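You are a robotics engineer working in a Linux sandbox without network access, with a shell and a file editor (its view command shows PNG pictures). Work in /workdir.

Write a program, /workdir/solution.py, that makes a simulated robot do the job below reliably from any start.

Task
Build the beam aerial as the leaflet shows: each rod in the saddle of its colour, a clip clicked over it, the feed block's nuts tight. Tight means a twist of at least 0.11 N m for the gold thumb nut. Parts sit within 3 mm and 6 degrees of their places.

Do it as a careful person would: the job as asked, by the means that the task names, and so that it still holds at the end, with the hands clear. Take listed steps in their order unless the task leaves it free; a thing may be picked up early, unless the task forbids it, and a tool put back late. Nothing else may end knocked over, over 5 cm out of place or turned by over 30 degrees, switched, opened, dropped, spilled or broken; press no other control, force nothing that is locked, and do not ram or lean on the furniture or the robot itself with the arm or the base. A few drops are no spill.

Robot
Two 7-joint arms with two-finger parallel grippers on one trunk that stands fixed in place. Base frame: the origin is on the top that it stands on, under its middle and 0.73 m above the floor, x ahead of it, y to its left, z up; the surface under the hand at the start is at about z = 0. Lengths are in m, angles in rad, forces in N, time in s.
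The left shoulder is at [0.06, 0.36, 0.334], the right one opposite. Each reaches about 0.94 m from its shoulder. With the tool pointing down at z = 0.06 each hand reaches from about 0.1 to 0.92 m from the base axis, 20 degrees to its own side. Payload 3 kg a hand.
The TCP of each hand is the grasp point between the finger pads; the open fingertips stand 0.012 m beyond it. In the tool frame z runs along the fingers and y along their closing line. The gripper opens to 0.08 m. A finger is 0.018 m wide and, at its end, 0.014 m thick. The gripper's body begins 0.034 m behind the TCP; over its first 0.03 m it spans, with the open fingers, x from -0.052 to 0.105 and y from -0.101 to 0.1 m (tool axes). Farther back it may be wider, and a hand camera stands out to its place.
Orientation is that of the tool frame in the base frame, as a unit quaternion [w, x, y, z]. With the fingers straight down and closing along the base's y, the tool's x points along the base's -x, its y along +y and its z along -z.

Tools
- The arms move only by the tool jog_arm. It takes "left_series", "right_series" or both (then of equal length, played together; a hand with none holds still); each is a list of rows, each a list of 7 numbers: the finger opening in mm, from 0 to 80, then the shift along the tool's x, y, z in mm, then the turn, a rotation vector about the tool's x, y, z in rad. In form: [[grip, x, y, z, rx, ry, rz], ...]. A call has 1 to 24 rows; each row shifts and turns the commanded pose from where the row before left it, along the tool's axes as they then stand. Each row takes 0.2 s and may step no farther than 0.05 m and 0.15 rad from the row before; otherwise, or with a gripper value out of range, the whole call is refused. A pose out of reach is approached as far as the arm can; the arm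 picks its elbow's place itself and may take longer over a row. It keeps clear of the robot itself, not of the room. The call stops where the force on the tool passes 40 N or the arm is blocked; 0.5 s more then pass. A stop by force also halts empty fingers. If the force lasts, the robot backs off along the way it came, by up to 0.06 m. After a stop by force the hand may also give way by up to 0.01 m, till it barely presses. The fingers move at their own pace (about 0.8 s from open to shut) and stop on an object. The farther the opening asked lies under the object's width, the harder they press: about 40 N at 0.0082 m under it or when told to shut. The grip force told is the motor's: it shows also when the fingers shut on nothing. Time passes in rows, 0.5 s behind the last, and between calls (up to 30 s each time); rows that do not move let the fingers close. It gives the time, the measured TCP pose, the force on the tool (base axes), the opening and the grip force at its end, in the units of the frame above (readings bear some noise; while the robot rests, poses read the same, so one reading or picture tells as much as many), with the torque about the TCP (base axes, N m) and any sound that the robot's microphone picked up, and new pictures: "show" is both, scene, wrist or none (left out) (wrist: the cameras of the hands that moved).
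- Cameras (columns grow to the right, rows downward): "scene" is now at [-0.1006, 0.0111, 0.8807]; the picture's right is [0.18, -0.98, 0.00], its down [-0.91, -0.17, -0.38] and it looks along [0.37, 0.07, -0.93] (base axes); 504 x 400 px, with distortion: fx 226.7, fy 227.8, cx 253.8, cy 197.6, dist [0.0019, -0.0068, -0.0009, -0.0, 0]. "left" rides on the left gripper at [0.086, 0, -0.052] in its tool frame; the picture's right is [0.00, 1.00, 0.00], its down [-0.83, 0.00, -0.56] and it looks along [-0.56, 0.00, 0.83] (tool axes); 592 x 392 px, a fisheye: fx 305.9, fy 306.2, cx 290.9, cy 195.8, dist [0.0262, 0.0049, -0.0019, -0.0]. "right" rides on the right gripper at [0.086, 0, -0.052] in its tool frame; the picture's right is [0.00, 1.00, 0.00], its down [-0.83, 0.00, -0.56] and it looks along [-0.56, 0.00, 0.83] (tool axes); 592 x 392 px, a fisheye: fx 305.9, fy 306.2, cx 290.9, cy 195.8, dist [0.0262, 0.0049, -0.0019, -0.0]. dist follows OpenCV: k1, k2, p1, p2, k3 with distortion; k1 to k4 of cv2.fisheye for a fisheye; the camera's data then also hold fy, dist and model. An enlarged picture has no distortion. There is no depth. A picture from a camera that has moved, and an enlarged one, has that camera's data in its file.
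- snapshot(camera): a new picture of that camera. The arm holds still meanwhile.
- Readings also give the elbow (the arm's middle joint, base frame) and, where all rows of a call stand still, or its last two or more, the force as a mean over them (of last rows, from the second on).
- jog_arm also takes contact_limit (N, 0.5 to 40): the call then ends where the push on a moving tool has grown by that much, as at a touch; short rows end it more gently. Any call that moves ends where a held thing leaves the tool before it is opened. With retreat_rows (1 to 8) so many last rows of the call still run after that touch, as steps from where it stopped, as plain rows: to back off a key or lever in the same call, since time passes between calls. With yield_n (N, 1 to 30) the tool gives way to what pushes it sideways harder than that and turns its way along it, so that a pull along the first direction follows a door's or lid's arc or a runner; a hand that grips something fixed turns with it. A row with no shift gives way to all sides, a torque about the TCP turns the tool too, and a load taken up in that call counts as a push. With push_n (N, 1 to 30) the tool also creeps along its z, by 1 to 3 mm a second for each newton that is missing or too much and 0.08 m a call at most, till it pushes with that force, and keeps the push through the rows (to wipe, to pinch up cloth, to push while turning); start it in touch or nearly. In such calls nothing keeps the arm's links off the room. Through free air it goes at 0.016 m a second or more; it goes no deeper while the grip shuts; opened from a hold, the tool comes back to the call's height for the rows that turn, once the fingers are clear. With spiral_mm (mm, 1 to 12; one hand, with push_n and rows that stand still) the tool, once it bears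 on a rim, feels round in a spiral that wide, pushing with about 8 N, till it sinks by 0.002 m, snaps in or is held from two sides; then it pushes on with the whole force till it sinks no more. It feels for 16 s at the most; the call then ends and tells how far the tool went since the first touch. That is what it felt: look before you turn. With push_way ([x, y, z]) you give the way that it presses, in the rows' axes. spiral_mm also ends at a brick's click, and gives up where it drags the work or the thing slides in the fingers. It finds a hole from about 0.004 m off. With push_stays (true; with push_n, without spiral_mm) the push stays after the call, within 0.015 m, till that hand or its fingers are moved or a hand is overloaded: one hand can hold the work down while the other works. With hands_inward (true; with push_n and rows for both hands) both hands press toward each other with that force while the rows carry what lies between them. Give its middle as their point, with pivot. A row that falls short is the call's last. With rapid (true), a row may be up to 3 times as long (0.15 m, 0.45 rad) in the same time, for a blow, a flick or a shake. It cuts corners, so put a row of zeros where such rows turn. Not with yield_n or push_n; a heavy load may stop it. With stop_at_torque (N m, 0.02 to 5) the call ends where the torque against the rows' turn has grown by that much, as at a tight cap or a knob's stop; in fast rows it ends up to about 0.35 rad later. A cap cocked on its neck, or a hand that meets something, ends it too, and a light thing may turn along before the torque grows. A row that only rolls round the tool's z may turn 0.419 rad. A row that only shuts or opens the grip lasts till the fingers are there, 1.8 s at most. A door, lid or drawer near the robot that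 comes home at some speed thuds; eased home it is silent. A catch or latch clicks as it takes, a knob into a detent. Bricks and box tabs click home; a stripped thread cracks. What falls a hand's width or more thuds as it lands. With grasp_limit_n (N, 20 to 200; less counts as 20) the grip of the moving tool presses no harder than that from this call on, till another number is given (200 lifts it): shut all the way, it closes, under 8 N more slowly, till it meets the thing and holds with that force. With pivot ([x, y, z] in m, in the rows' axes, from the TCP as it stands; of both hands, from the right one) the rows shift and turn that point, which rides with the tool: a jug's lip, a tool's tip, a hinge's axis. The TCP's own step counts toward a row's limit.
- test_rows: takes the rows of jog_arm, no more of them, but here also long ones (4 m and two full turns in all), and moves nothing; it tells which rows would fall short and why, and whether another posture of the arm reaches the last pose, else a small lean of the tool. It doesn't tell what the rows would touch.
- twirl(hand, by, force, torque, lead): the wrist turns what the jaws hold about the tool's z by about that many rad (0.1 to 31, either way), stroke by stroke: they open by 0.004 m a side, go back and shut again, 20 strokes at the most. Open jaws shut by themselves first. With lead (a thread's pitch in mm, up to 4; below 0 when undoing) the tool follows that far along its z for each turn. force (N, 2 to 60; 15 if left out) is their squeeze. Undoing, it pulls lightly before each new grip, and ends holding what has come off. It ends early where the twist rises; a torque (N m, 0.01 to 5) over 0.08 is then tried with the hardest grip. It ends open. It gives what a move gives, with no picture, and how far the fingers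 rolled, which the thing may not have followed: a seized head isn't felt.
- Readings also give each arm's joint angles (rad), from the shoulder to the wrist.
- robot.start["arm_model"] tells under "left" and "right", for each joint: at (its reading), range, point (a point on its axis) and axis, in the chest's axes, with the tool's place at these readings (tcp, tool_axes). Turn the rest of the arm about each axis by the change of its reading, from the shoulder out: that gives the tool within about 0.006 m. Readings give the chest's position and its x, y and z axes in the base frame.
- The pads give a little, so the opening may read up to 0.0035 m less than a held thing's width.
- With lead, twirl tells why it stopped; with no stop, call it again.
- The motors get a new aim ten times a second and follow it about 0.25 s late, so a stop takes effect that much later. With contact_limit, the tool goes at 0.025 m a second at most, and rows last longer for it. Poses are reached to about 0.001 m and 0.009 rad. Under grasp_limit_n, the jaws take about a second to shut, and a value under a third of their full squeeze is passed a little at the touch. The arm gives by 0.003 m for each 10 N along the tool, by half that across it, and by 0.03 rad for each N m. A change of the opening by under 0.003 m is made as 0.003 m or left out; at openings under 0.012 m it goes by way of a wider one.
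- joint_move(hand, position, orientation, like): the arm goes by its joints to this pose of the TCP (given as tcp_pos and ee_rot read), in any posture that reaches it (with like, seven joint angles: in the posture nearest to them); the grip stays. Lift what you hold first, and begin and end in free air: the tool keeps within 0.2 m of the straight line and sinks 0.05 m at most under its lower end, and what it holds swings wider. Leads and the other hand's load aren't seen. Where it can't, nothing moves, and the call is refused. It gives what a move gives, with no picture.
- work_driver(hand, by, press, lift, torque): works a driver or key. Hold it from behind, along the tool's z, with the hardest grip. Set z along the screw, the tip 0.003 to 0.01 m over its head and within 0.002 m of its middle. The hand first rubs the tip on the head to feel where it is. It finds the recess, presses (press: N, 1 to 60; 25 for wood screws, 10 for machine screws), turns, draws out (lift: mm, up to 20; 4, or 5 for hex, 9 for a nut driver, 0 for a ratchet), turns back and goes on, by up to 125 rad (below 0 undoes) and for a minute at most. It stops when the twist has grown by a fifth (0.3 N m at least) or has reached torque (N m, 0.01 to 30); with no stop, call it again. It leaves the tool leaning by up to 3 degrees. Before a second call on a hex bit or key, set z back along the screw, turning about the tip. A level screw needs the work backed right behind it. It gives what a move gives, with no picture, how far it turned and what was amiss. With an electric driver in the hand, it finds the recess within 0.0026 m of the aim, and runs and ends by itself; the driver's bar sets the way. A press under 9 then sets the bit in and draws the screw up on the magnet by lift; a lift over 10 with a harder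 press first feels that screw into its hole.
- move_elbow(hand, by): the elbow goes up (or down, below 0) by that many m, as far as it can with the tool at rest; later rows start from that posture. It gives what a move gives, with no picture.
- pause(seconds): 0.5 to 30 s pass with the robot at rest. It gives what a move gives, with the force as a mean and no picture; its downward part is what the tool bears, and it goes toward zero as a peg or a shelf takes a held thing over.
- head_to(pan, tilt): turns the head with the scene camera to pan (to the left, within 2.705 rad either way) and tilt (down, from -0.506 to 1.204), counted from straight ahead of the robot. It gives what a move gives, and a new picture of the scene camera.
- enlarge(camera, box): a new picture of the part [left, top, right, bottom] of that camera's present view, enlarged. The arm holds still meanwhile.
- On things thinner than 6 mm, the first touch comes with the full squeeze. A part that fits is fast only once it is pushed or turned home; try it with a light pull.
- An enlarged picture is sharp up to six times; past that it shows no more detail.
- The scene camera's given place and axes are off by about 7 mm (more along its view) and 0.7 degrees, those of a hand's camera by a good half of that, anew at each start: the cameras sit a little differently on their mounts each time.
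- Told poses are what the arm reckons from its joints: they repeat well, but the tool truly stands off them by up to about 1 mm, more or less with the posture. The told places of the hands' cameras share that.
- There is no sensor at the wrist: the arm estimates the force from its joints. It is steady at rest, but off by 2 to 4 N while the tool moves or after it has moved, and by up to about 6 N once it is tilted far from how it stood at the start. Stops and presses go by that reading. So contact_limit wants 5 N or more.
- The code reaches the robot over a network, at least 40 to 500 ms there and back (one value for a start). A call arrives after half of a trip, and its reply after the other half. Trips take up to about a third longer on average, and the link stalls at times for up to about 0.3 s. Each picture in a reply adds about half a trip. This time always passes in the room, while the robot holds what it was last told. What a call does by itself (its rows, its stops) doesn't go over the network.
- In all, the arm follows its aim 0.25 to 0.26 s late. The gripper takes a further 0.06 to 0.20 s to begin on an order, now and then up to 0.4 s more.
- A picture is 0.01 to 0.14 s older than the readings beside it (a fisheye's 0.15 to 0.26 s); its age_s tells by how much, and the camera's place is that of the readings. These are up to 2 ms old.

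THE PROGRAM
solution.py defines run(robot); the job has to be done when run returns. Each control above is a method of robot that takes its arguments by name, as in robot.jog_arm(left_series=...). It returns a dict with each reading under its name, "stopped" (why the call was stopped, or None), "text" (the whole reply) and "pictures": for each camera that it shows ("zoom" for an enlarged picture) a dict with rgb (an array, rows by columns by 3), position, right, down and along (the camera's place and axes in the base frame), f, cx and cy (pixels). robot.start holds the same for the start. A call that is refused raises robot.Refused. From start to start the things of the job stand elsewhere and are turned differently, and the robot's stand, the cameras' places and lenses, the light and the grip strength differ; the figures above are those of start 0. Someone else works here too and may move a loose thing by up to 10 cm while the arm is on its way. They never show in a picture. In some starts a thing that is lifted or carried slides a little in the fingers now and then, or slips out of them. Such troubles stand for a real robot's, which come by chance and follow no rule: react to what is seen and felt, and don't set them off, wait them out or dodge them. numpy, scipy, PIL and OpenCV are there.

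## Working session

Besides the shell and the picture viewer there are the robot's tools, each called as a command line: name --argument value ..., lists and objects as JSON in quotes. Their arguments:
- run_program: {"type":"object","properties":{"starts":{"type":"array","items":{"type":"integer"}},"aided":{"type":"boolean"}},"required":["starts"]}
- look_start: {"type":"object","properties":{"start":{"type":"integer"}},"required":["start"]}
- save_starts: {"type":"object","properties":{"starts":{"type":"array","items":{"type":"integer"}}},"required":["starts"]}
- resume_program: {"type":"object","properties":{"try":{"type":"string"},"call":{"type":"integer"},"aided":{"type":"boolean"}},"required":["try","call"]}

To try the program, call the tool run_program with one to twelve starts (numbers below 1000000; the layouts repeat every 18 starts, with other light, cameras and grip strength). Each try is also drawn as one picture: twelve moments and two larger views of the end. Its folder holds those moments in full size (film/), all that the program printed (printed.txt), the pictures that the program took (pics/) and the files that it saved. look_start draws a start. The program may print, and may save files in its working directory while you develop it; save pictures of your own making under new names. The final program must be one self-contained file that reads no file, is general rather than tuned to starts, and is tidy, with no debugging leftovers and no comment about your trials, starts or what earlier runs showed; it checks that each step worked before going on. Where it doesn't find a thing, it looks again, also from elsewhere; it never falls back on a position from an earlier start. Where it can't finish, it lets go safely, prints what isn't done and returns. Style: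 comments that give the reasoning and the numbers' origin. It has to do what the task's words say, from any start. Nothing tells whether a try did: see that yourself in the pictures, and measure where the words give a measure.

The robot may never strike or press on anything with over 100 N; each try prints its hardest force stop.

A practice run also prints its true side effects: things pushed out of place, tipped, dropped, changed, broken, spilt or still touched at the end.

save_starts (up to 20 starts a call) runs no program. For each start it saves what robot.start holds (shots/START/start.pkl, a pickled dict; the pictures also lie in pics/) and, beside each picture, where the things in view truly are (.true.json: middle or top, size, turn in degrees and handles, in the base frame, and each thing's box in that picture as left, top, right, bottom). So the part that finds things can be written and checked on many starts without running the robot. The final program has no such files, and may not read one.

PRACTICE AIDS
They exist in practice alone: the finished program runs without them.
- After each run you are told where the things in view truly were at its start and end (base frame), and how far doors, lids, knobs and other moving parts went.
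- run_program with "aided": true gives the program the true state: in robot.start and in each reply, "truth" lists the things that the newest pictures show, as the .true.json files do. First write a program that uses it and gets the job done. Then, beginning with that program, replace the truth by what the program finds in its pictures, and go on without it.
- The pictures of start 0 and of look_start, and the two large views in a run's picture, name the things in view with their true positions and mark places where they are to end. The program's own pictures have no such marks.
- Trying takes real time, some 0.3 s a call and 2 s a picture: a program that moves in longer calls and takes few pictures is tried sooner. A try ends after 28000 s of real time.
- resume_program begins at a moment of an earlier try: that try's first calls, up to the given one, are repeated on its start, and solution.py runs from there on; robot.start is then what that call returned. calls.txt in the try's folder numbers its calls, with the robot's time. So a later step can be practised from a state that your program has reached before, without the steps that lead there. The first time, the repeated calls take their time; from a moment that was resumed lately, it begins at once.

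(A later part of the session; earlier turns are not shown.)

```bash
cd /workdir; cat src/e_match.py src/g_chain.py
```

```text
# ----------------------------------------------------------------------------------------
# Finding shapes by their colours.
# ----------------------------------------------------------------------------------------

TABLE_RGB = np.array([140.0, 105.0, 75.0])  # the bench top in plain light


def table_colour(rgb):
    """The bench's colour in this picture: the densest cluster of colours near its brown."""
    logs = np.log(rgb[::6, ::6].reshape(-1, 3) + 5.0)
    mix = np.array([[1, -1, 0], [0, -1, 1], [0.05, 0.1, 0.05]])  # lightness counts little
    middle = np.log(TABLE_RGB + 5)
    for width in (0.12, 0.09, 0.06, 0.05, 0.04):
        weights = np.exp(-0.5 * (norm((logs - middle) @ mix.T) / width) ** 2) + 1e-12
        middle = weights @ logs / weights.sum()
    return np.exp(middle) - 5


def stuffs(rgb, table):
    """For each stuff a map, 0 to 1, of where the picture shows it. Scaling the bench to its
    plain colour takes out the camera's cast and exposure; the bench then has a hue of 28
    degrees and a saturation of 0.46, or down to 0.25 in the sun."""
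    scaled = cv2.GaussianBlur(rgb.astype(np.float32), (0, 0), 0.6) * (TABLE_RGB / table)
    hue, saturation, value = cv2.split(cv2.cvtColor(scaled.astype(np.float32), cv2.COLOR_RGB2HSV))
    value /= TABLE_RGB[0]

    def tint(middle, width, least):
        off = np.abs((hue - middle + 180) % 360 - 180)
        return (ramp(off, width + 4, width - 4) * ramp(saturation, least - 0.07, least + 0.07)
                * ramp(value, 0.12, 0.25))

    maps = {"red": tint(356, 16, 0.45), "orange": tint(27, 13, 0.66), "yellow": tint(52, 12, 0.45),
            "green": tint(115, 40, 0.3), "blue": tint(213, 20, 0.4), "purple": tint(282, 28, 0.33),
            "pale": ramp(saturation, 0.29, 0.17) * ramp(value, 0.45, 0.7),
            "black": ramp(saturation, 0.38, 0.26) * ramp(value, 0.85, 0.6)}
    maps["gold"] = np.maximum(maps["yellow"], tint(33, 12, 0.68))
    maps["table"] = tint(28, 14, 0.2) * ramp(saturation, 0.68, 0.58)
    return maps


def covered(view, things, grown):
    """A map of the pixels that the things cover, each grown by that many metres."""
    mask = np.zeros(view.rgb.shape[:2], np.uint8)
    for solids, T in things:
        for solid in solids:
            # Small solids by their corners; long ones are bent by the lens, so piece by piece.
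            points = carry(T, solid.corners if solid.reach < 0.04 else solid.points[::5])
            points = points[unit(points - view.eye) @ view.camera[:3, 2] > 0.2]
            if len(points) < 3:
                continue
            along = points @ np.linalg.svd(points - points.mean(0), full_matrices=False)[2][0]
            for start in np.arange(along.min(), along.max(), 0.07):
                piece = points[(along >= start) & (along < start + 0.08)]
                if len(piece):
                    hull = cv2.convexHull(view.project(piece).clip(-2000, 3000).astype(np.int32))
                    rim = (grown + solid.radius) * view.f[0] / norm(piece[0] - view.eye)
                    cv2.fillConvexPoly(mask, hull, 1)
                    cv2.polylines(mask, [hull], True, 1, 1 + min(100, int(2 * rim)))
    return mask


class Survey:
    """A view's colour maps, less what known things hide, seen from above on level planes."""

    def __init__(self, view, table, blockers, grown=2 * MM):
        self.view, self.blockers = view, blockers
        seen = 1 - covered(view, blockers, grown).astype(np.float32)
        self.maps = {name: (seen * share).astype(np.float32)
                     for name, share in stuffs(view.rgb, table).items()}
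        self.maps["seen"] = seen

    def at(self, name, points):
        pixels = self.view.project(points).astype(np.float32)
        return cv2.remap(self.maps[name], pixels, None, cv2.INTER_LINEAR)

    def blobs(self, name, height, size):
        """Places on the plane at that height round which a fair share of a patch of that size
        shows the stuff."""
        eye, cell = self.view.eye, size / 8
        half = min(0.9, 1.6 * (eye[2] - height))
        steps = np.arange(-half, half, cell)
        grid = np.stack(np.meshgrid(eye[0] + steps, eye[1] + steps, [height]), -1)[:, :, 0]
        share = cv2.GaussianBlur(self.at(name, grid), (0, 0), 3)
        tops = (share > 0.15) & (share >= cv2.dilate(share, np.ones((11, 11), np.uint8)))
        # Broad flat tops are bigger things: the robot, the leaflet, the floor.
        tops &= cv2.blur(share, (33, 33)) < 0.5 * share
        return grid[tops][np.argsort(-share[tops])]

    def match(self, solids, poses, centre, slack, cell=MM):
        """Tries each pose, given about the centre, shifted level by up to slack. Gives for
        each its best shift and a score: 1 where each stuff fills its outline and ends there."""
        eye, rim = self.view.eye, 4
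        wide = max(norm(solid.middle) + solid.reach for solid in solids) * 1.3
        half, spare = int(wide / cell) + 2 * rim, int(slack / cell)
        steps = np.arange(-half - spare, half + spare + 1) * cell
        level = centre[2] + np.mean([T[2, 3] for T in poses])
        grid = np.stack(np.meshgrid(centre[0] + steps, centre[1] + steps, [level]), -1)[:, :, 0]
        names = sorted({solid.stuff for solid in solids} & set(self.maps))
        patches = {name: self.at(name, grid).ravel() for name in [*names, "seen"]}
        moves = np.array(list(itertools.product(range(-spare, spare + 1, 1 + spare // 8), repeat=2)))
        starts = (moves[:, 1] + spare) * len(steps) + moves[:, 0] + spare

        def share(name, mask):
            cells = (rows * len(steps) + columns)[::1 + len(rows) // 160] + starts[:, None]
            seen = patches["seen"][cells].sum(1)
            return patches[name][cells].sum(1) / (seen + 1), seen / max(1, cells.shape[1])

        found = []
        for T in poses:
            masks = {name: np.zeros((2 * half + 1,) * 2, np.uint8) for name in names}
            for solid in solids:
                if solid.stuff in masks:
                    rays = carry(T, solid.hull) + centre - eye
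                    flat = eye + rays * ((level - eye[2]) / rays[:, 2:]) - centre
                    outline = cv2.convexHull(((flat[:, :2] / cell + half) * 8).astype(np.int32))
                    cv2.fillConvexPoly(masks[solid.stuff], outline, 1, shift=3)
            score = 0
            for name, mask in masks.items():
                ring = cv2.dilate(mask, np.ones((2 * rim + 1,) * 2, np.uint8)) - mask
                (inside, seen), (outside, _) = share(name, mask), share(name, ring)
                # What is mostly hidden can't vouch for much.
                score += (inside - outside) * ramp(seen, 0.1, 0.6) / len(masks)
            best = score.argmax()
            found.append((float(score[best]), pose(centre + [*moves[best] * cell, 0]) @ T))
        return sorted(found, key=lambda pair: -pair[0])


def find_boom(survey):
    """The boom's pose and a score, from the row of its six coloured saddles."""
    spots = np.array([[x * MM, 0, 0.05] for x in SADDLE_X.values()])
    best = 0.0, None
    for colour in ("green", "blue", "purple", "red"):
        for blob in survey.blobs(colour, 0.05, 0.03)[:6]:
            poses = np.array([pose(blob * [1, 1, 0], (0, 0, yaw)) @ shift(-SADDLE_X[colour] * MM)
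                              for yaw in np.arange(0, 360, 1.5) * DEG])
            patch = np.array(list(itertools.product((-8, 0, 8), (-8, 0, 8), (0,)))) * MM
            score = np.mean([survey.at(name, np.einsum("nij,pj->npi", poses[:, :3, :3], spot + patch)
                                       + poses[:, None, :3, 3]).mean(1)
                             for name, spot in zip(COLOURS, spots)], 0)
            if score.max() > best[0]:
                best = score.max(), poses[score.argmax()]
    return best


# ----------------------------------------------------------------------------------------
# The arm's joints, to choose postures and to foresee where the links go.
# ----------------------------------------------------------------------------------------

def between(A, B, step, turn_step):
    """Evenly spaced poses on the straight way from A (left out) to B."""
    distance, angle = apart(A, B)
    count = max(1, int(np.ceil(max(distance / step, angle / turn_step) - 1e-6)))
    spin = rotvec(inverse(A) @ B)
    return [pose(A[:3, 3] + t * (B - A)[:3, 3], (A @ turn(*(t * spin)))[:3, :3])
            for t in np.arange(1, count + 1) / count]


def crossing(axis):
    """The matrix that takes the cross product with the axis."""
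    return np.array([[0, -axis[2], axis[1]], [axis[2], 0, -axis[0]], [-axis[1], axis[0], 0]])


def spun(axis, angles):
    K, angles = crossing(axis), np.asarray(angles)[..., None, None]
    return np.eye(3) + np.sin(angles) * K + (1 - np.cos(angles)) * (K @ K)


def applied(R, v):
    return (R @ v[..., None])[..., 0]


def angle_about(axis, u, v):
    """The turn about the axis that takes u nearest to v."""
    return np.arctan2((u @ crossing(axis).T * v).sum(-1), (u * v).sum(-1) - (u @ axis) * (v @ axis))


def two_turns(a, b, u, v, branch):
    """The turns about a and b, the one about b made first, that take u to v; NaN for none."""
    c = a @ b
    s, t = (v @ a - c * (u @ b)) / (1 - c * c), (u @ b - c * (v @ a)) / (1 - c * c)
    rest = ((u * u).sum(-1) - s * s - t * t - 2 * s * t * c) / (1 - c * c)
    out = branch * np.sqrt(np.where(rest >= 0, rest, np.nan))
    halfway = s[..., None] * a + t[..., None] * b + out[..., None] * (crossing(a) @ b)
    return angle_about(a, halfway, v), angle_about(b, u, halfway)


class Chain:
    """Three axes meet in the shoulder and two in the wrist, so for each angle of the last
    joint the others follow in closed form."""

    def __init__(self, model, chest):
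        self.at = np.array(model["at"])
        self.low, self.high = np.array(model["range"]).T
        self.points = carry(chest, model["point"])
        self.axes = unit(np.array(model["axis"])) @ chest[:3, :3].T
        axes = Rotation.from_matrix(np.array(model["tool_axes"]).T).as_matrix()
        self.tool = chest @ pose(model["tcp"], axes)
        self.shoulder = self.points[0]

    def forward(self, joints):
        """The tool's pose, and a point on each joint's axis with the axis; also for stacks."""
        R, p, points, axes = np.eye(3), np.zeros(joints.shape[:-1] + (3,)), [], []
        for k in range(7):
            points.append(R @ self.points[k] + p)
            R = R @ spun(self.axes[k], joints[..., k] - self.at[k])
            axes.append(R @ self.axes[k])
            p = points[k] - R @ self.points[k]
        tool = np.zeros(joints.shape[:-1] + (4, 4))
        tool[..., :3, :3], tool[..., :3, 3], tool[..., 3, 3] = R, p, 1
        return tool @ self.tool, np.stack(points, -2), np.stack(axes, -2)

    def postures(self, T, lasts):
        """All postures that reach T with one of these angles of the last joint."""
        a, (shoulder, elbow, wrist, flange) = self.axes, self.points[[0, 3, 5, 6]]
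        last, branch = np.tile(lasts - self.at[6], 2), np.repeat((-1, 1), len(lasts))
        whole = T @ inverse(self.tool)
        R = whole[:3, :3] @ spun(a[6], -last)
        arm = carry(whole, flange) + R @ (wrist - flange) - shoulder
        # The elbow sets the length from shoulder to wrist, the wrist turns the hand against that
        # line, and the shoulder turns it all into place.
        u, v = wrist - elbow, shoulder - elbow
        along = (u @ a[3]) * (v @ a[3])
        cos = ((u @ u + v @ v - (arm * arm).sum(1)) / 2 - along) / (
            norm(crossing(a[3]) @ u) * norm(crossing(a[3]) @ v))
        bend = angle_about(a[3], u, v) - np.arccos(np.where(np.abs(cos) <= 1, cos, np.nan))
        fifth, sixth = two_turns(a[4], a[5], applied(R.transpose(0, 2, 1), -arm),
                                 spun(a[3], -bend) @ v - u, branch)
        R = R @ spun(a[5], -sixth) @ spun(a[4], -fifth) @ spun(a[3], -bend)
        found = []
        for branch in (-1, 1):
            first, second = two_turns(a[0], a[1], a[2], R @ a[2], branch)
            third = angle_about(a[2], a[3], spun(a[1], -second) @ spun(a[0], -first) @ R @ a[3])
            found.append(np.column_stack([first, second, third, bend, fifth, sixth, last]))
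        found = (np.vstack(found) + self.at - self.low) % (2 * np.pi) + self.low
        return found[self.spare(found) > 0]

    def follow(self, joints, T):
        """The joints that reach T with the least motion, as rows of jog_arm do, or None."""
        for _ in range(8):
            tool, points, axes = self.forward(joints)
            error = np.r_[(T - tool)[:3, 3], cv2.Rodrigues(T[:3, :3] @ tool[:3, :3].T)[0][:, 0]]
            if norm(error) < 2e-3:
                return joints
            J = np.vstack([np.cross(axes, tool[:3, 3] - points).T, axes.T])
            step = J.T @ np.linalg.solve(J @ J.T + 1e-5 * np.eye(6), error)
            joints = joints + step * min(1, 0.5 / np.abs(step).max())
        return None

    def links(self, joints):
        """The links as capsules (one end, the other, radius): upper arm, shoulder, elbow,
        forearm, wrist, last link. Sizes are read off pictures of the arm."""
        tool, points, axes = self.forward(joints)
        p, a = np.moveaxis(points, -2, 0), np.moveaxis(axes, -2, 0)
        forearm = a[4] * ((p[3] - p[5]) * a[4]).sum(-1, keepdims=True)
        tcp, back = tool[..., :3, 3], -tool[..., :3, 2]
        ends = [(p[0], p[2]), (p[0] - 0.065 * a[1], p[0] + 0.065 * a[1]),
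                (p[3] - 0.06 * a[3], p[3] + 0.06 * a[3]), (p[5] + 0.85 * forearm, p[5]),
                (p[5] - 0.065 * a[5], p[5] + 0.065 * a[5]), (tcp + 0.15 * back, tcp + 0.22 * back)]
        first, second = (np.stack(end, -2) for end in zip(*ends))
        return first, second, np.array([0.065, 0.065, 0.065, 0.065, 0.055, 0.05])

    def strain(self, joints):
        """How awkward postures are: the elbow swung out from above the line from shoulder to
        wrist, the upper arm and the forearm twisted, a joint near its stop."""
        points = self.forward(joints)[1]
        line = unit(points[..., 5, :] - self.shoulder)
        elbow, up = (unit(np.cross(line, v)) for v in (points[..., 3, :] - self.shoulder, UP))
        swing = np.arccos(np.clip((elbow * up).sum(-1), -1, 1))
        return (1.2 * swing ** 2 + 0.04 * joints[..., 2] ** 2 + 0.2 * joints[..., 4] ** 2
                + ramp(self.spare(joints), 0.3, 0) ** 2)

    def spare(self, joints):
        """The angle left to the nearest stop."""
        return np.minimum(joints - self.low, self.high - joints).min(-1)
```

```bash
cd /workdir; cat src/h_room.py src/i_arm.py
```

```text
# ----------------------------------------------------------------------------------------
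# What the hands and arms have to keep clear of.
# ----------------------------------------------------------------------------------------

# One half of the hand as boxes in the tool frame: spans in x, |y| and z, in mm, measured with
# the other hand's camera. The first three are a finger, and move out by half the opening.
HAND_BOXES = np.array([
    [(-9.5, 9.5), (0, 14), (-5, 12)], [(-10, 10), (2, 20), (-14, -5)],
    [(-11, 11), (6, 26), (-34, -14)],
    [(-20, 20), (0, 103), (-80, -34)], [(-30, 30), (0, 105), (-125, -80)],  # body, with its cable
    [(-52, -20), (0, 15), (-78, -44)],  # the box on its back
    [(75, 109), (0, 13), (-80, -48)], [(20, 80), (0, 8), (-98, -67)],  # camera and bracket
    [(-45, 45), (0, 90), (-150, -108)]]) * MM  # last link
FINGER_TRAVEL = np.array([[[0], [0.5 * (k < 3)], [0]] for k in range(len(HAND_BOXES))])
TRAVEL_HEIGHT = 0.115  # the aerial is 79 mm tall, the tape measure 67 mm


def hand_outline():
    """Points on the boxes' edges, at most 18 mm apart, and the way each moves with the jaws."""
    points = []
    for (spans, travel), side in itertools.product(zip(HAND_BOXES, FINGER_TRAVEL), (-1, 1)):
        for axis in range(3):
            ticks = list(spans)
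            ticks[axis] = np.linspace(*spans[axis], int(np.ptp(spans[axis]) / (18 * MM)) + 2)
            points += [(x, side * y, z, 0, side * travel[1, 0], 0)
                       for x, y, z in itertools.product(*ticks)]
    return np.hsplit(np.unique(points, axis=0), 2)


HAND_POINTS, HAND_TRAVEL = hand_outline()


def hand_points(opening):
    return HAND_POINTS + opening * HAND_TRAVEL


def hand_gap(T, opening, points):
    """How far the nearest of the points is from the hand at T."""
    if not len(points):
        return 1.0
    local = (points - T[:3, 3]) @ T[:3, :3]
    local[:, 1] = np.abs(local[:, 1])
    boxes = HAND_BOXES + opening * FINGER_TRAVEL
    out = np.maximum(np.abs(local[:, None] - boxes.mean(2)) - np.ptp(boxes, axis=2) / 2, 0)
    return np.sqrt(np.einsum("pbi,pbi->pb", out, out).min())


def raised(T, points):
    """T, lifted till these points of the tool frame are all at travel height."""
    return shift(z=max(0.0, TRAVEL_HEIGHT - carry(T, points)[:, 2].min())) @ T


def capsule_gap(points, first, second, radius):
    along = second - first
    offsets = points[..., None, :] - first
    share = np.clip(np.einsum("...ci,ci->...c", offsets, along) / (along ** 2).sum(1), 0, 1)
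    offsets = offsets - share[..., None] * along
    return (np.sqrt(np.einsum("...i,...i->...", offsets, offsets)) - radius).min(-1)


def trunk(chains):
    """The robot's fixed parts as capsules: the head's post with its foot, plate and mast, and
    under each shoulder the column with its base."""
    capsules = [((0, 0, 0), (0, 0, 0.03), 0.055), ((-0.08, 0, 0.07), (0.04, 0, 0.07), 0.028),
                ((0, 0, 0.08), (-0.16, 0, 0.85), 0.022)]
    for chain in chains:
        foot = chain.shoulder * [1, 1, 0]
        capsules += [(foot, chain.shoulder, 0.075),
                     (foot + [-0.06, 0, 0], foot + [-0.08, 0, 0.02], 0.1)]
    return [np.array(column, float) for column in zip(*capsules)]


class Part:
    def __init__(self, kind, T, doubt):
        self.kind, self.pose = kind, T
        self.doubt = doubt  # how far off the pose may be, in m
        self.seat = None
        self.held = False


class Room:
    def __init__(self, chains):
        self.chains = chains
        self.trunk = trunk(chains.values())
        self.boom = self.leaflet = None
        self.parts = []

    def loose(self, kind=None):
        return [part for part in self.parts
                if not (part.seat or part.held) and kind in (None, part.kind)]

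    def built(self, seat):
        return next((part for part in self.parts if part.seat is seat), None)

    def things(self, without=None):
        """Shapes and poses of all that is known to stand on the bench."""
        known = [(part.kind, part.pose) for part in self.parts
                 if part is not without and not part.held]
        known += [("boom", self.boom), ("leaflet", self.leaflet)]
        return [(kind, T) for kind, T in known if T is not None]

    def cloud(self, without, finished=False):
        """Their surfaces as points; if finished, with the aerial as it will be in the end."""
        things = self.things(without)
        if finished:
            things += [(seat.kind, self.boom @ seat.pose) for seat in SEATS if not self.built(seat)]
        return cKDTree(np.vstack([carry(T, SKINS[kind]) for kind, T in things]))

    def wall_gap(self, points):
        """The wall runs along the boom, right behind the leaflet's prop. Till the leaflet is
        found, the wall is taken as near as that leaves room for."""
        behind = 0.33 if self.leaflet is None else (
            self.boom[:3, 1] @ (self.leaflet - self.boom)[:3, 3] + 0.193)
        return behind - (points - self.boom[:3, 3]) @ self.boom[:3, 1]

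    def gap(self, points, other_arm):
        """The room that points have before they come too near something big. The robot itself
        stops about 25 mm short of its own body; 8 mm cover the error of the leaflet's pose."""
        capsules = [np.concatenate(pair) for pair in zip(self.trunk, other_arm)]
        gap = np.minimum(capsule_gap(points, *capsules) - 0.025, self.wall_gap(points) - 0.02)
        if self.leaflet is None:
            return gap
        return np.minimum(gap, LEAFLET_ROOM.gap(carry(inverse(self.leaflet), points)) - 0.008)


# ----------------------------------------------------------------------------------------
# One arm: its readings, moves and camera.
# ----------------------------------------------------------------------------------------

class Setback(Exception):
    """A step didn't work out; it can be planned anew from how things now stand."""


class Arm:
    def __init__(self, robot, hand, room):
        self.robot, self.hand, self.room, self.chain = robot, hand, room, room.chains[hand]
        self.note(robot.start)
        self.aim, self.opening = self.tcp, min(self.width, 0.08)
        self.lens = robot.start["pictures"][hand]
        self.mount = inverse(self.tcp) @ View(self.lens).told
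        self.fix = None  # the camera's true pose in the told one, once calibrated
        self.boom = None  # the boom's pose as this arm reckons it
        self.other = None
        self.park = self.joints
        self.load, self.grip = None, None  # the part held and its pose in the tool frame

    def note(self, reply):
        w, x, y, z = reply[self.hand + "_ee_rot"]
        self.tcp = pose(reply[self.hand + "_tcp_pos"], Rotation.from_quat([x, y, z, w]).as_matrix())
        self.width = reply[self.hand + "_gripper_width"]
        self.joints = np.array(reply[self.hand + "_joint angles"])
        return reply

    def outline(self):
        """Points on the hand and on what it holds, in the tool frame."""
        if self.load is None:
            return hand_points(self.opening)
        return np.vstack([hand_points(self.width), carry(self.grip, SKINS[self.load.kind][::4])])

    def link_gap(self, joints, other_joints):
        """The room left round the links from the elbow on, for a stack of postures. They stay
        above all that lies on the bench."""
        first, second, radius = self.chain.links(joints)
        link = np.array([2, 2, 3, 3, 3, 3, 4, 4, 5, 5])
        share = np.array([0, 1, 0, 0.25, 0.5, 0.75, 0, 1, 0, 1])[:, None]
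        points = first[:, link] + share * (second - first)[:, link]
        gap = self.room.gap(points, self.other.chain.links(other_joints))
        return (np.minimum(gap, points[..., 2] - 0.04) - radius[link]).min(1)

    def posture(self, T, ways=(), spare=0.08):
        """The easiest posture at T from which the arm can follow each way, a list of poses,
        while the other arm is parked. Gives its cost and the joints at the first way's end."""
        chain = self.chain

        def ranked(lasts):
            found = chain.postures(T, lasts)
            found = found[chain.spare(found) > spare]
            strain = chain.strain(found)
            found, strain = found[strain < 5], strain[strain < 5]
            gap = self.link_gap(found, self.other.park) if len(found) else strain
            cost = strain + 0.5 * ramp(gap, 0.03, 0)
            return [(cost[k], found[k]) for k in np.argsort(cost) if gap[k] > 0]

        coarse = ranked(np.arange(chain.low[6], chain.high[6], 4 * DEG))
        if not coarse:
            return None
        fine = ranked(coarse[0][1][6] + np.linspace(-3, 3, 25) * DEG)
        for cost, joints in fine[:1] + coarse[2:14:4]:
            ends = [self.traced(joints, T, way, spare) for way in ways or [[]]]
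            if all(end is not None for end in ends):
                return cost, ends[0]
        return None

    def traced(self, joints, T, way, spare):
        """The joints after jogging from T along the way, or None if something is in the way."""
        passed = [joints]
        for A, B in zip([T, *way], way):
            for step in between(A, B, 0.05, 0.3):
                passed.append(self.chain.follow(passed[-1], step))
                if passed[-1] is None or self.chain.spare(passed[-1]) < spare / 2:
                    return None
        return passed[-1] if self.link_gap(np.array(passed), self.other.park).min() > 0 else None

    def route(self, goal):
        """Postures that lead to the goal on straight lines in joint space, high enough over the
        bench and clear of the big things."""
        outline, other = self.outline(), self.other.chain.links(self.other.joints)

        def gap(path):
            tools = self.chain.forward(path)[0]
            points = outline @ tools[:, :3, :3].transpose(0, 2, 1) + tools[:, None, :3, 3]
            height = points[..., 2].min(1) - 0.08
            return np.min([height, self.room.gap(points, other).min(1),
                           self.link_gap(path, self.other.joints)], 0)

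        def clear(a, b):
            share = np.linspace(0, 1, int(np.abs(b - a).max() / 0.1) + 6)[:, None]
            # 15 mm to spare, but for the first and last stretch if an end has less.
            need = np.minimum(0.015, np.minimum(ends[0] + 0.02 * norm(a + share * (b - a) - start),
                                                ends[1] + 0.02 * norm(a + share * (b - a) - goal)))
            return all((gap((a + share * (b - a))[k::3]) > need[k::3] - 0.004).all() for k in range(3))

        start = self.joints
        ends = gap(np.array([start, goal]))
        if clear(start, goal):
            return [goal]
        rng = np.random.default_rng(0)
        vias = start + rng.uniform(0, 1, (400, 1)) * (goal - start)
        vias += rng.normal(0, 1, vias.shape) * rng.uniform(0.05, 0.7, (400, 1))
        vias = vias.clip(self.chain.low + 0.1, self.chain.high - 0.1)
        vias = vias[np.argsort(norm(vias - start) + norm(vias - goal))]
        vias = vias[gap(vias) > 0.02]
        firsts, lasts = [], []
        for via in vias:
            onward, back = clear(start, via), clear(via, goal)
            if onward and back:
                return [via, goal]
            firsts += [via] * onward
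            lasts += [via] * back
        for first, last in itertools.product(firsts[:12], lasts[:12]):
            if clear(first, last):
                return [first, last, goal]
        raise Setback(f"no way for the {self.hand} arm")

    def swing(self, joints, halvings=2):
        """Goes to a posture by joint_move. That refuses to stray far from the straight line,
        so a long way may take several calls."""
        T = self.chain.forward(joints)[0]
        try:
            reply = self.note(self.robot.joint_move(
                hand=self.hand, position=T[:3, 3].tolist(), like=joints.tolist(),
                orientation=np.roll(Rotation.from_matrix(T[:3, :3]).as_quat(), 1).tolist()))
        except self.robot.Refused:
            if not halvings:
                raise Setback(f"the {self.hand} arm can't get there") from None
            self.swing((self.joints + joints) / 2, halvings - 1)
            return self.swing(joints, halvings - 1)
        self.aim = T
        if reply["stopped"] or apart(self.tcp, T)[0] > 0.005:
            self.aim = self.tcp
            raise Setback(f"the {self.hand} arm was stopped: {reply['stopped']}")

    def travel(self, joints):
        """Rises to travel height, parks the other arm and goes to the posture."""
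        for arm, goal in ((self.other, self.other.park), (self, joints)):
            if np.abs(arm.joints - goal).max() > (0.15 if arm is self.other else 0.01):
                arm.rise()
                for via in arm.route(goal):
                    arm.swing(via)

    def rise(self):
        above = raised(self.aim, self.outline())
        if above[2, 3] - self.aim[2, 3] > 0.008:
            self.go(above)

    def go(self, *poses, step=0.035, opening=None, still=0, **more):
        """Jogs through the poses, then stands for some rows. Gives the reply; self.arrived
        tells whether the tool got there."""
        if opening is not None:
            self.opening = opening
        moves = []
        for goal in poses:
            for T in between(self.aim, goal, step, 0.12):
                move = inverse(self.aim) @ T
                moves.append([*move[:3, 3] / MM, *rotvec(move)])
                self.aim = T
        rows = [[float(v) for v in (self.opening / MM, *move)] for move in moves + [[0] * 6] * still]
        for first in range(0, len(rows), 24):
            reply = self.note(self.robot.jog_arm(
                **{self.hand + "_series": rows[first:first + 24]}, **more))
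            if reply["stopped"]:
                break
        distance, angle = apart(self.aim, self.tcp)
        self.arrived = not reply["stopped"] and distance < 2.5 * MM and angle < 1.5 * DEG
        if not self.arrived:
            self.aim = self.tcp  # Rows go on from where the arm stopped.
        return reply

    def jaws(self, opening):
        return self.go(opening=opening, still=1)

    def camera_at(self, T):
        """The hand's camera as it would stand with the tool at T."""
        told = T @ self.mount
        axes = dict(zip(("right", "down", "along", "position"), told[:3].T))
        return View({**self.lens, **axes}, self.fix)

    def look(self, points=None):
        """A picture, enlarged round the points if any are given."""
        if points is None:
            return View(self.robot.snapshot(camera=self.hand)["pictures"][self.hand], self.fix)
        return enlarged(self.robot, self.hand, self.camera_at(self.tcp), points, self.fix)


def enlarged(robot, camera, view, points, fix):
    """A new, square picture of the part of the view that shows the points."""
    pixels = view.project(points)
    low, high = pixels.min(0), pixels.max(0)
    half = np.clip((high - low).max() / 2, view.size[0] / 12, view.size.min() / 2)
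    middle = np.clip((low + high) / 2, half, view.size - half)
    frame = [int(v) for v in (*middle - half, *middle + half)]
    return View(robot.enlarge(camera=camera, box=frame)["pictures"]["zoom"], fix)
```

```bash
cd /workdir; cat src/j_plan.py tmp/plan_test.py tmp/dev.py tmp/mk.sh
```

```text
# ----------------------------------------------------------------------------------------
# Planning the next move of a part. A part that can be taken from straight above goes to its
# seat. One that lies awkwardly is first moved to open bench; one on its side is tipped upright.
# ----------------------------------------------------------------------------------------

SIZE = {kind: np.ptp(corners, axis=0) for kind, corners in CORNERS.items()}
PLAY = 10 * MM  # how much wider than the part the jaws open


class Grasp:
    """A way to take a resting part. gripped is the part's pose once the jaws have shut. If it
    were set down on the same spot, the tool would end at down and the part at rest."""

    def __init__(self, cost, tool, width, opening, gripped, down=None, rest=None):
        self.cost, self.tool, self.width, self.opening = cost, tool, width, min(opening, 0.08)
        self.gripped = gripped
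        self.down = tool if down is None else down
        self.rest = gripped if rest is None else rest
        self.grip = inverse(tool) @ gripped


def fitting_grasps(kind, P):
    """Grasps from straight above, with the fingertips high enough to clear the seat. The block
    is taken beside its rods, across its width; the others across their x."""
    if P[2, 2] < 0.9:
        return
    if kind == "block":
        holds = [((x, 0, 8), yaw, 28) for x in (-22, 22) for yaw in (90, 270)]
    elif kind == "nut":
        holds = [((0, 0, 9), yaw, 17.5) for yaw in range(0, 360, 30)]
    elif kind == "clip":
        holds = [((0, 0, 10.5), yaw, 27) for yaw in (0, 180)]
    else:
        holds = [((0, 0, 12.5), yaw, 14) for yaw in (0, 180)]
    for at, yaw, width in holds:
        yield Grasp(0, P @ downward(np.array(at) * MM, yaw * DEG), width * MM, width * MM + PLAY, P)


def tipping_grasps(kind, P):
    """Grasps that turn a clip or nut by a quarter towards upright. The hand can lean 50 degrees
    with its camera up and 30 with it down before it nears the bench; the part falls the last 10."""
    if P[2, 2] > 0.9:
        return
    if P[2, 2] > -0.9:
        tops = [unit(P[:3, 2] * [1, 1, 0])]
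    else:
        tops = [(P @ turn(z=a * DEG))[:3, 1] for a in range(0, 360, 30 if kind == "nut" else 180)]
    middle = P[:3, 3]
    for top, lean in itertools.product(tops, (50 * DEG, -30 * DEG)):
        axis = np.cross(top, UP)
        rest = resting(kind, about(middle, 90 * DEG * axis) @ P)
        tipped = resting(kind, about(middle, 80 * DEG * axis) @ P)
        # The TCP is 17.5 mm up both before and after, which keeps the fingertips 3 mm up.
        at = middle + (17.5 * MM - middle[2]) * UP + (17.5 * MM - rest[2, 3]) * top
        tool = downward(at, bearing(axis) + np.pi * (lean > 0)) @ turn(y=lean)
        width = np.ptp(carry(P, CORNERS[kind]) @ axis)
        yield Grasp(0.2 * (lean < 0), tool, width, width + PLAY, P, tipped @ inverse(P) @ tool, rest)


def moving_grasps(kind, P):
    """All grasps that are good enough to move a part, the plainest first. Leaning and rolling
    keep the hand's wide body off the boom; a skewed grasp turns the part as the jaws shut."""
    # Each hold: cost, place, direction of the closing line, width, most skew and most roll.
    x, y = P[:3, 0], P[:3, 1]
    if kind == "nut" and abs(P[2, 2]) > 0.9:
        holds = [(0, 0 * x, np.cos(a) * x + np.sin(a) * y, 17.5, 0, 8) for a in np.arange(12) * 15 * DEG]
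    elif kind in ("nut", "clip"):
        holds = [(0.3 * k, 0 * x, P[:3, k], SIZE[kind][k] / MM, 24, 16)
                 for k in range(3) if abs(P[2, k]) < 0.5]
    elif kind == "block":
        holds = [(0, s * 24 * x, y, 28, 12, 0) for s in (-1, 1)] + [(0.3, 0 * x, x, 68, 0, 0)]
        holds += [(0.4 + abs(s) / 100, s * y, x, 6, 12, 24) for s in (-74, -55, -30, 30, 55, 74)]
    else:
        end = ROD_LENGTH[kind] / 2 - 8
        holds = [(0, 0 * x, x, 14, 12, 8)]
        holds += [(0.2 + abs(s) / 200, s * y, x, 7, 12, 24) for s in (-end, -45, -25, 25, 45, end)]
    choices = [(hold[0] + (lean / 50) ** 2 + (roll / 14) ** 2 + (skew / 18) ** 2, k, flip, lean, roll, skew)
               for k, hold in enumerate(holds) for flip in (0, 180) for lean in (0, 18, 34, 48, -15, -28)
               for skew in range(-hold[4], hold[4] + 1, 12) for roll in range(-hold[5], hold[5] + 1, 8)]
    for cost, k, flip, lean, roll, skew in sorted(choices):
        at, width = P[:3, 3] + holds[k][1] * MM, holds[k][3] * MM
        opening = max(width + PLAY + (0.4 * abs(skew) + 0.25 * abs(roll)) * MM, 0.018)
        tool = (downward(at, bearing(holds[k][2]) + (flip + skew) * DEG)
                @ turn(x=roll * DEG) @ turn(y=lean * DEG) @ shift(z=-6 * MM))
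        tips = carry(tool, hand_points(opening)[HAND_TRAVEL[:, 1] != 0])[:, 2].min()
        # A rolled hand's lower finger rises as it shuts, so it may start nearer the bench.
        tool = shift(z=(3 - abs(roll) / 24) * MM - tips) @ tool
        yield Grasp(cost, tool, width, opening, about(at, skew * DEG * UP) @ P)


class Move:
    """One pick and place. Ways are lists of poses that start low and end at travel height."""

    def __init__(self, arm, grasp, cost, joints, way_in, way_out):
        self.arm, self.grasp, self.cost, self.joints = arm, grasp, cost, joints
        self.way_in, self.way_out = way_in, way_out
        self.seated = None  # the part's pose in the boom's frame, if it goes to its seat
        self.rest = self.way_down = None  # else its next pose on the bench and the way there
        self.next_joints = None


class Planner:
    def __init__(self, room, arms, part, seat, spots, barred):
        self.room, self.arms, self.part, self.kind = room, arms, part, part.kind
        self.seat, self.spots, self.barred = seat, spots, barred
        self.now, self.later = room.cloud(part), room.cloud(part, finished=True)
        self.seatings = {}

    def free(self, way, opening, cloud, margin):
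        """Whether the hand can follow the way without touching the bench or what lies on it."""
        if carry(way[0], hand_points(opening))[:, 2].min() < 1.5 * MM:
            return False
        near = cloud.data[cloud.query_ball_point(way[0][:3, 3], 0.17)]
        steps = [way[0]] + [T for A, B in zip(way, way[1:]) for T in between(A, B, 0.012, 1)]
        return all(hand_gap(T, opening, near) > margin for T in steps)

    def approach(self, tool, opening, P, cloud, margin):
        """The open hand's way up from a part at P: back along the fingers first, or straight."""
        if hand_gap(tool, opening, carry(P, SKINS[self.kind])) < 1 * MM:
            return None
        for back in (0.025, 0.0) if tool[2, 2] > -0.99 else (0.0,):
            way = [tool, tool @ shift(z=-back)]
            way.append(raised(way[-1], hand_points(opening)))
            if self.free(way, opening, cloud, margin):
                return way
        return None

    def carried(self, grasp):
        return np.vstack([hand_points(grasp.width), carry(grasp.grip, CORNERS[self.kind])])

    def departure(self, grasp, cloud, margin):
        """The way out with the part: straight up, or first level out from under the boom."""
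        points = carry(grasp.gripped, SKINS[self.kind])
        at_rest = cloud.query(carry(self.part.pose, SKINS[self.kind]))[0].min()
        # Between two skins the distance reads up to 2.5 mm too long.
        need = min(margin + 2.5 * MM, at_rest - 0.5 * MM)
        slides = [(length, a) for length in (0.025, 0.05, 0.08, 0.12) for a in range(0, 360, 30)]
        for length, a in [(0, 0)] + slides:
            slide = length * (self.room.boom @ turn(z=a * DEG))[:3, 0]
            way = [shift(z=3 * MM) @ grasp.tool, pose(slide + 3 * MM * UP) @ grasp.tool]
            way.append(raised(way[-1], self.carried(grasp)))
            moves = [slide + z * UP for z in np.r_[0.04, np.arange(4, 80, 4) * MM]]
            moves += [slide * t + 3 * MM * UP for t in np.linspace(0, 1, int(length / 0.004) + 1)]
            if (all(cloud.query(points + move, distance_upper_bound=0.02)[0].min() > need for move in moves)
                    and self.free(way, grasp.width, cloud, min(margin, 2 * MM))):
                return way
        return None

    def reach(self, arm, ways, outlines, easy):
        """The arm's cost and joints for ways that begin at one pose, or None. Where easy, with
        enough in hand that a part some mm off its place can still be reached."""
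        other = arm.other.chain.links(arm.other.park)
        for way, outline in zip(ways, outlines):
            points = np.vstack([carry(T, outline) for T in way])
            if self.room.gap(points, other).min() < 0.012 * easy:
                return None
        found = arm.posture(ways[0][0], [way[1:] for way in ways], 0.2 if easy else 0.08)
        return found if found and found[0] < (1.0 if easy else 5.0) else None

    def takes(self, grasp, P, arms, margin, easy=False):
        """A move for each of the arms that can take the part at P with the grasp."""
        cloud = self.later if easy else self.now
        way_in = self.approach(grasp.tool, grasp.opening, P, cloud, margin)
        if way_in is None:
            return []
        arms = [arm for arm in arms if norm(grasp.tool[:3, 3] - arm.chain.shoulder) < 0.95
                and not self.barred(arm, grasp.tool)]
        arms = [arm for arm in arms if self.reach(arm, [way_in], [hand_points(grasp.opening)], easy)]
        way_out = arms and self.departure(grasp, cloud, margin)
        if not way_out or self.view_of(arms[0], way_in[-1], P) < 0.5:
            return []
        moves = []
        for arm in arms:
            found = self.reach(arm, [way_in, way_out], [hand_points(grasp.opening), self.carried(grasp)], easy)
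            if found:
                # Time counts a little: a rad of travel takes 1.5 s.
                cost = grasp.cost + found[0] + 0.1 * np.abs(found[1] - arm.joints).max()
                cost += 0.4 * (np.abs(arm.other.joints - arm.other.park).max() > 0.15)
                moves.append(Move(arm, grasp, cost, found[1], way_in, way_out))
        return moves

    def view_of(self, arm, T, P):
        """The share of the part that the camera would see with the tool at T."""
        view, points = arm.camera_at(T), carry(P, SKINS[self.kind][::5])
        things = [(SHAPES[kind], T) for kind, T in self.room.things(self.part)
                  if kind == "boom" or T[2, 3] > 0.03]
        return np.mean(view.shows(view.project(points)) & ~hidden(view.eye, points, things))

    def seating(self, arm, grip):
        """The easiest way for the arm to hold the part over its seat: cost, joints and pose."""
        if self.kind == "nut":  # round, so any grip comes to the same
            grip = inverse(downward(inverse(grip)[:3, 3], 0))
        key = arm.hand, tuple(np.round(grip, 3).ravel())
        if key not in self.seatings:
            found = []
            for yaw in range(0, 360, 90 if self.kind == "nut" else 180):
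                tool = self.room.boom @ self.seat.pose @ turn(z=yaw * DEG) @ inverse(grip)
                outline = np.vstack([hand_points(0.04), carry(grip, CORNERS[self.kind])])
                reach = not self.barred(arm, tool) and self.reach(
                    arm, [[tool, raised(tool, outline)]], [outline], False)
                if reach:
                    found.append((*reach, tool))
            self.seatings[key] = found
        return self.seatings[key]

    def fittings(self, P, arms, margin, easy=False):
        """Moves that take the part from P to its seat."""
        for grasp in fitting_grasps(self.kind, P):
            able = [arm for arm in arms if self.seating(arm, grasp.grip)]
            for move in self.takes(grasp, P, able, margin, easy) if able else []:
                cost, move.next_joints, tool = min(
                    self.seating(move.arm, grasp.grip),
                    key=lambda found: found[0] + 0.1 * np.abs(found[1] - move.joints).max())
                move.cost += cost + 0.1 * np.abs(move.next_joints - move.joints).max()
                move.seated = inverse(self.room.boom) @ tool @ grasp.grip
                yield move

    def ready(self, P, arms):
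        """Whether one of the arms can easily get the part further from P."""
        tippings = (self.takes(grasp, P, arms, 8 * MM, True) for grasp in tipping_grasps(self.kind, P))
        return any(self.fittings(P, arms, 8 * MM, True)) or any(tippings)

    def stage(self, move):
        """Finds the move a spot on the bench from which the part is ready to go on, if
        possible in the same hand. Tells whether there is one."""
        arm, grasp = move.arm, move.grasp
        here, goal = grasp.rest[:3, 3] * [1, 1, 0], (self.room.boom @ self.seat.pose)[:3, 3]
        spots = self.spots(0.045)
        # The hand wants about 0.13 m from tall things and 0.09 m from other parts, and an arm
        # is at ease about 0.5 m from its shoulder.
        tall = self.later.data[:, 2] > 0.025
        to_tall, to_low = (cKDTree(self.later.data[some, :2]).query(spots[:, :2])[0] for some in (tall, ~tall))
        to_tall = np.minimum(to_tall, capsule_gap(spots, *self.room.trunk) - 0.03)
        effort = (0.4 * norm(spots - here) + 0.3 * norm(spots - goal)
                  + 0.6 * ramp(to_tall, 0.13, 0.03) + 0.4 * ramp(to_low, 0.09, 0.03)
                  + 2 * ramp(np.abs(norm((spots - arm.chain.shoulder)[:, :2]) - 0.52), 0.1, 0.6))
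        yaws = np.arange(-180, 180, 30) * DEG
        effort = effort[:, None] + 0.03 * np.abs(yaws)
        effort += np.random.default_rng(0).uniform(0, 0.25, effort.shape)  # for variety early on
        fallback, tried = None, 0
        for index in np.argsort(effort, axis=None)[:1500]:
            level = pose(spots[index // len(yaws)], yaws[index % len(yaws)] * UP) @ pose(-here)
            rest, tool = level @ grasp.rest, level @ grasp.down
            points = carry(rest, SKINS[self.kind][::4])
            if self.later.query(points, distance_upper_bound=0.03)[0].min() < 0.025 or not self.spots(0.015, points):
                continue
            way = self.approach(tool, grasp.opening, level @ grasp.down @ grasp.grip, self.now, 8 * MM)
            if way is None or self.barred(arm, tool):
                continue
            down = [tool, raised(tool, self.carried(grasp))]
            found = self.reach(arm, [down, way], [self.carried(grasp), hand_points(grasp.opening)], False)
            tried += 1
            if found and found[0] < 2:
                choice = rest, down, way, found[1]
                if self.ready(rest, [arm]):
                    fallback = choice
                    break
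                if fallback is None and self.ready(rest, [arm.other]):
                    fallback = choice
            if tried > (50 if fallback else 200):
                break
        if fallback:
            move.rest, move.way_down, move.way_off, move.next_joints = fallback
        return bool(fallback)

    def best(self, grasps, margin):
        """The cheapest move with one of the grasps that has a spot to go to."""
        moves = []
        for grasp in grasps:
            if len(moves) > 11 or (moves and grasp.cost > min(move.cost for move in moves) - 0.3):
                break
            moves += self.takes(grasp, self.part.pose, self.arms, margin)
        return next((move for move in sorted(moves, key=lambda move: move.cost)[:4]
                     if self.stage(move)), None)

    def fitting_move(self, most=3.5):
        moves = [move for move in self.fittings(self.part.pose, self.arms, 4 * MM) if move.cost < most]
        return min(moves, key=lambda move: move.cost, default=None)

    def tipping_move(self):
        return self.best(tipping_grasps(self.kind, self.part.pose), 5 * MM)

    def clearing_move(self):
        P = self.part.pose
        return self.best(moving_grasps(self.kind, P), 5 * MM) or self.best(moving_grasps(self.kind, P), 2 * MM)

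    def stays_free(self):
        """Whether the part can still be taken with ease once the aerial is finished."""
        P = self.part.pose
        if self.later.query(carry(P, SKINS[self.kind]))[0].min() > 0.13:
            return True
        for grasp in itertools.takewhile(lambda grasp: grasp.cost < 0.6, moving_grasps(self.kind, P)):
            if self.takes(grasp, P, self.arms, 8 * MM, True):
                return True
        return False
import sys; sys.path.insert(0,'/workdir/tmp')
from dev import *
load(globals(),'j')
LAY=pickle.load(open('tmp/layouts.pkl','rb'))
class Fake:
    class Refused(Exception): pass
    def __init__(s,n): s.start=pickle.load(open(f'shots/{n}/start.pkl','rb'))
def setup(n,L=None):
    robot=Fake(n); st=robot.start; L=L or LAY[n]
    chest=pose(st['chest position'],np.array(st['chest axes']).T)
    room=Room({h:Chain(st['arm_model'][h],chest) for h in HANDS})
    arms=[Arm(robot,h,room) for h in HANDS]; arms[0].other,arms[1].other=arms[1],arms[0]
    room.boom=L['boom']; room.leaflet=L['leaflet']@shift(y=-0.095)
    room.parts=[Part(k,resting(k,T),0) for k,T in L['parts']]
    for a in arms:
        side=np.sign(a.chain.shoulder[1])
        for az in (80,55,30,130,0,-40):
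            T=downward(a.chain.shoulder*[1,1,0]+[0.36*np.cos(az*DEG),side*0.36*np.sin(az*DEG),0.6],side*az*DEG+np.pi/2)
            if room.wall_gap(carry(T,hand_points(0.08))).min()<0.06: continue
            f=a.posture(T)
            if f: a.park=f[1]; break
        else: print('no park')
        a.az=az
    for a in arms: a.joints=a.park
    return room,arms
def spots_of(room):
    def spots(r,points=None):
        def ok(P):
            loc=carry(inverse(room.boom),P); yc=(inverse(room.boom)@room.leaflet)[0,3]
            return (room.wall_gap(P)>r)&(room.wall_gap(P)<0.83-r)&(np.abs(loc[:,0]-yc)<0.55)&(capsule_gap(P,*room.trunk)>r)&(LEAFLET_ROOM.gap(carry(inverse(room.leaflet),P))>r)
        if points is not None: return ok(points).all()
        g=np.array([(x,y,0) for x in np.arange(0,0.8,0.03) for y in np.arange(-0.75,0.75,0.03)])
        return g[ok(g)]
    return spots
def play(n,L=None,verbose=True):
    room,arms=setup(n,L); spots=spots_of(room); out=[]; stats=dict(moves=0,cpu=0,vias=0,fail=0,travel=0)
    def travel(a,q):
        for arm,goal in((a.other,a.other.park),(a,q)):
            if np.abs(arm.joints-goal).max()>0.01:
                try: r=arm.route(goal)
                except Setback as e: out.append('NOROUTE'); r=[goal]; stats['fail']+=1
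                stats['vias']+=len(r)-1
                for v in r: stats['travel']+=1.1+1.5*np.abs(v-arm.joints).max(); arm.joints=v
    def do(part,seat,m):
        a=m.arm; a.opening=m.grasp.opening; travel(a,m.joints)
        q=a.traced(a.joints,m.way_in[-1],m.way_in[::-1][1:]+m.way_out,0.0)
        if q is None: out.append('TRACE'); stats['fail']+=1
        else: a.joints=q
        a.load,a.grip,a.width=part,m.grasp.grip,m.grasp.width; travel(a,m.next_joints); a.load=None
        lean=np.arccos(np.clip(-m.grasp.tool[2,2],-1,1))/DEG; slide=norm((m.way_out[1]-m.way_out[0])[:3,3])/MM
        out.append(f"{part.kind[:3]}{a.hand[0].upper()}{'+' if m.seated is not None else '^' if m.rest[2,2]>part.pose[2,2]+.5 else '>'}{m.cost:.1f}"+(f'/l{lean:.0f}' if lean>1 and abs(lean-50)>.1 else '')+(f'/s{slide:.0f}' if slide>1 else ''))
        if m.seated is not None: part.seat=seat; part.pose=room.boom@m.seated
        else: part.pose=m.rest
        stats['moves']+=1
    t=time.time(); barred=lambda a,T:False
    for seat in SEATS:
        if seat.kind=='nut' and seat.name.endswith('1') or seat.kind=='block':pass
        if seat.kind=='block':
            for part in room.loose():
                if part.kind=='block': continue
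                st=next(s for s in SEATS if s.kind==part.kind)
                pl=Planner(room,arms,part,st,spots,barred)
                if not pl.stays_free():
                    m=pl.clearing_move()
                    if m: do(part,st,m)
                    else: out.append('STUCK'+part.kind)
            out.append('|')
        for k in range(8):
            cand=room.loose(seat.kind)
            if not cand: out.append('none:'+seat.kind); break
            cand.sort(key=lambda p:(-round(p.pose[2,2]),norm((p.pose-room.boom@seat.pose)[:3,3])))
            pls=[Planner(room,arms,p,seat,spots,barred) for p in cand]
            for meth,pl in itertools.product((Planner.fitting_move,Planner.tipping_move,Planner.clearing_move),pls):
                m=meth(pl); part=pl.part
                if m: break
            if not m: out.append('FAIL:'+seat.name); stats['fail']+=1; break
            do(part,seat,m)
            if room.built(seat): break
        else: out.append('LOOP:'+seat.name); stats['fail']+=1
    stats['cpu']=time.time()-t
    if verbose or stats['fail']: print(n,[a.az for a in arms],{k:round(v) for k,v in stats.items()},' '.join(out),flush=True)
    return stats
if __name__=='__main__':
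    for n in map(int,sys.argv[1:]): play(n)
import sys,glob,pickle,json,os,time
import numpy as np, cv2
np.set_printoptions(precision=4,suppress=True,linewidth=170)
sys.path.insert(0,'/workdir/tmp')
from sheet import sheet
def source(upto='zz'):
    return ''.join(open(f).read() for f in sorted(glob.glob('/workdir/src/*.py')) if os.path.basename(f)<=upto+'zzz')
def load(g,upto='zz'):
    open('/workdir/tmp/_all.py','w').write(source(upto))
    exec(compile(source(upto),'/workdir/tmp/_all.py','exec'),g)
def log(run):
    return pickle.load(open(sorted(glob.glob(f'/workdir/runs/{run}_*' if '_' not in run else f'/workdir/runs/{run}'))[0]+'/log.pkl','rb'))
def overlay(g,view,things,k=1,blockers=()):
    im=cv2.resize(view.rgb[...,::-1],None,fx=k,fy=k,interpolation=cv2.INTER_CUBIC).copy()
    for solids,T in things:
        P,n,o=g['edges_seen'](view,solids,T,blockers)
        uv=(view.project(g['carry'](T,P))+0.5)*k-0.5
        for (u,v),oo in zip(uv,o): cv2.circle(im,(int(u*16),int(v*16)),20,(255,0,255) if oo else (255,128,0),-1,cv2.LINE_AA,4)
    return im
#!/bin/sh
# usage: mk.sh extra files...  -> solution.py
cd /workdir; cat src/*.py "$@" > solution.py; python3 -c "import ast;ast.parse(open('solution.py').read())" && wc -l solution.py
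```

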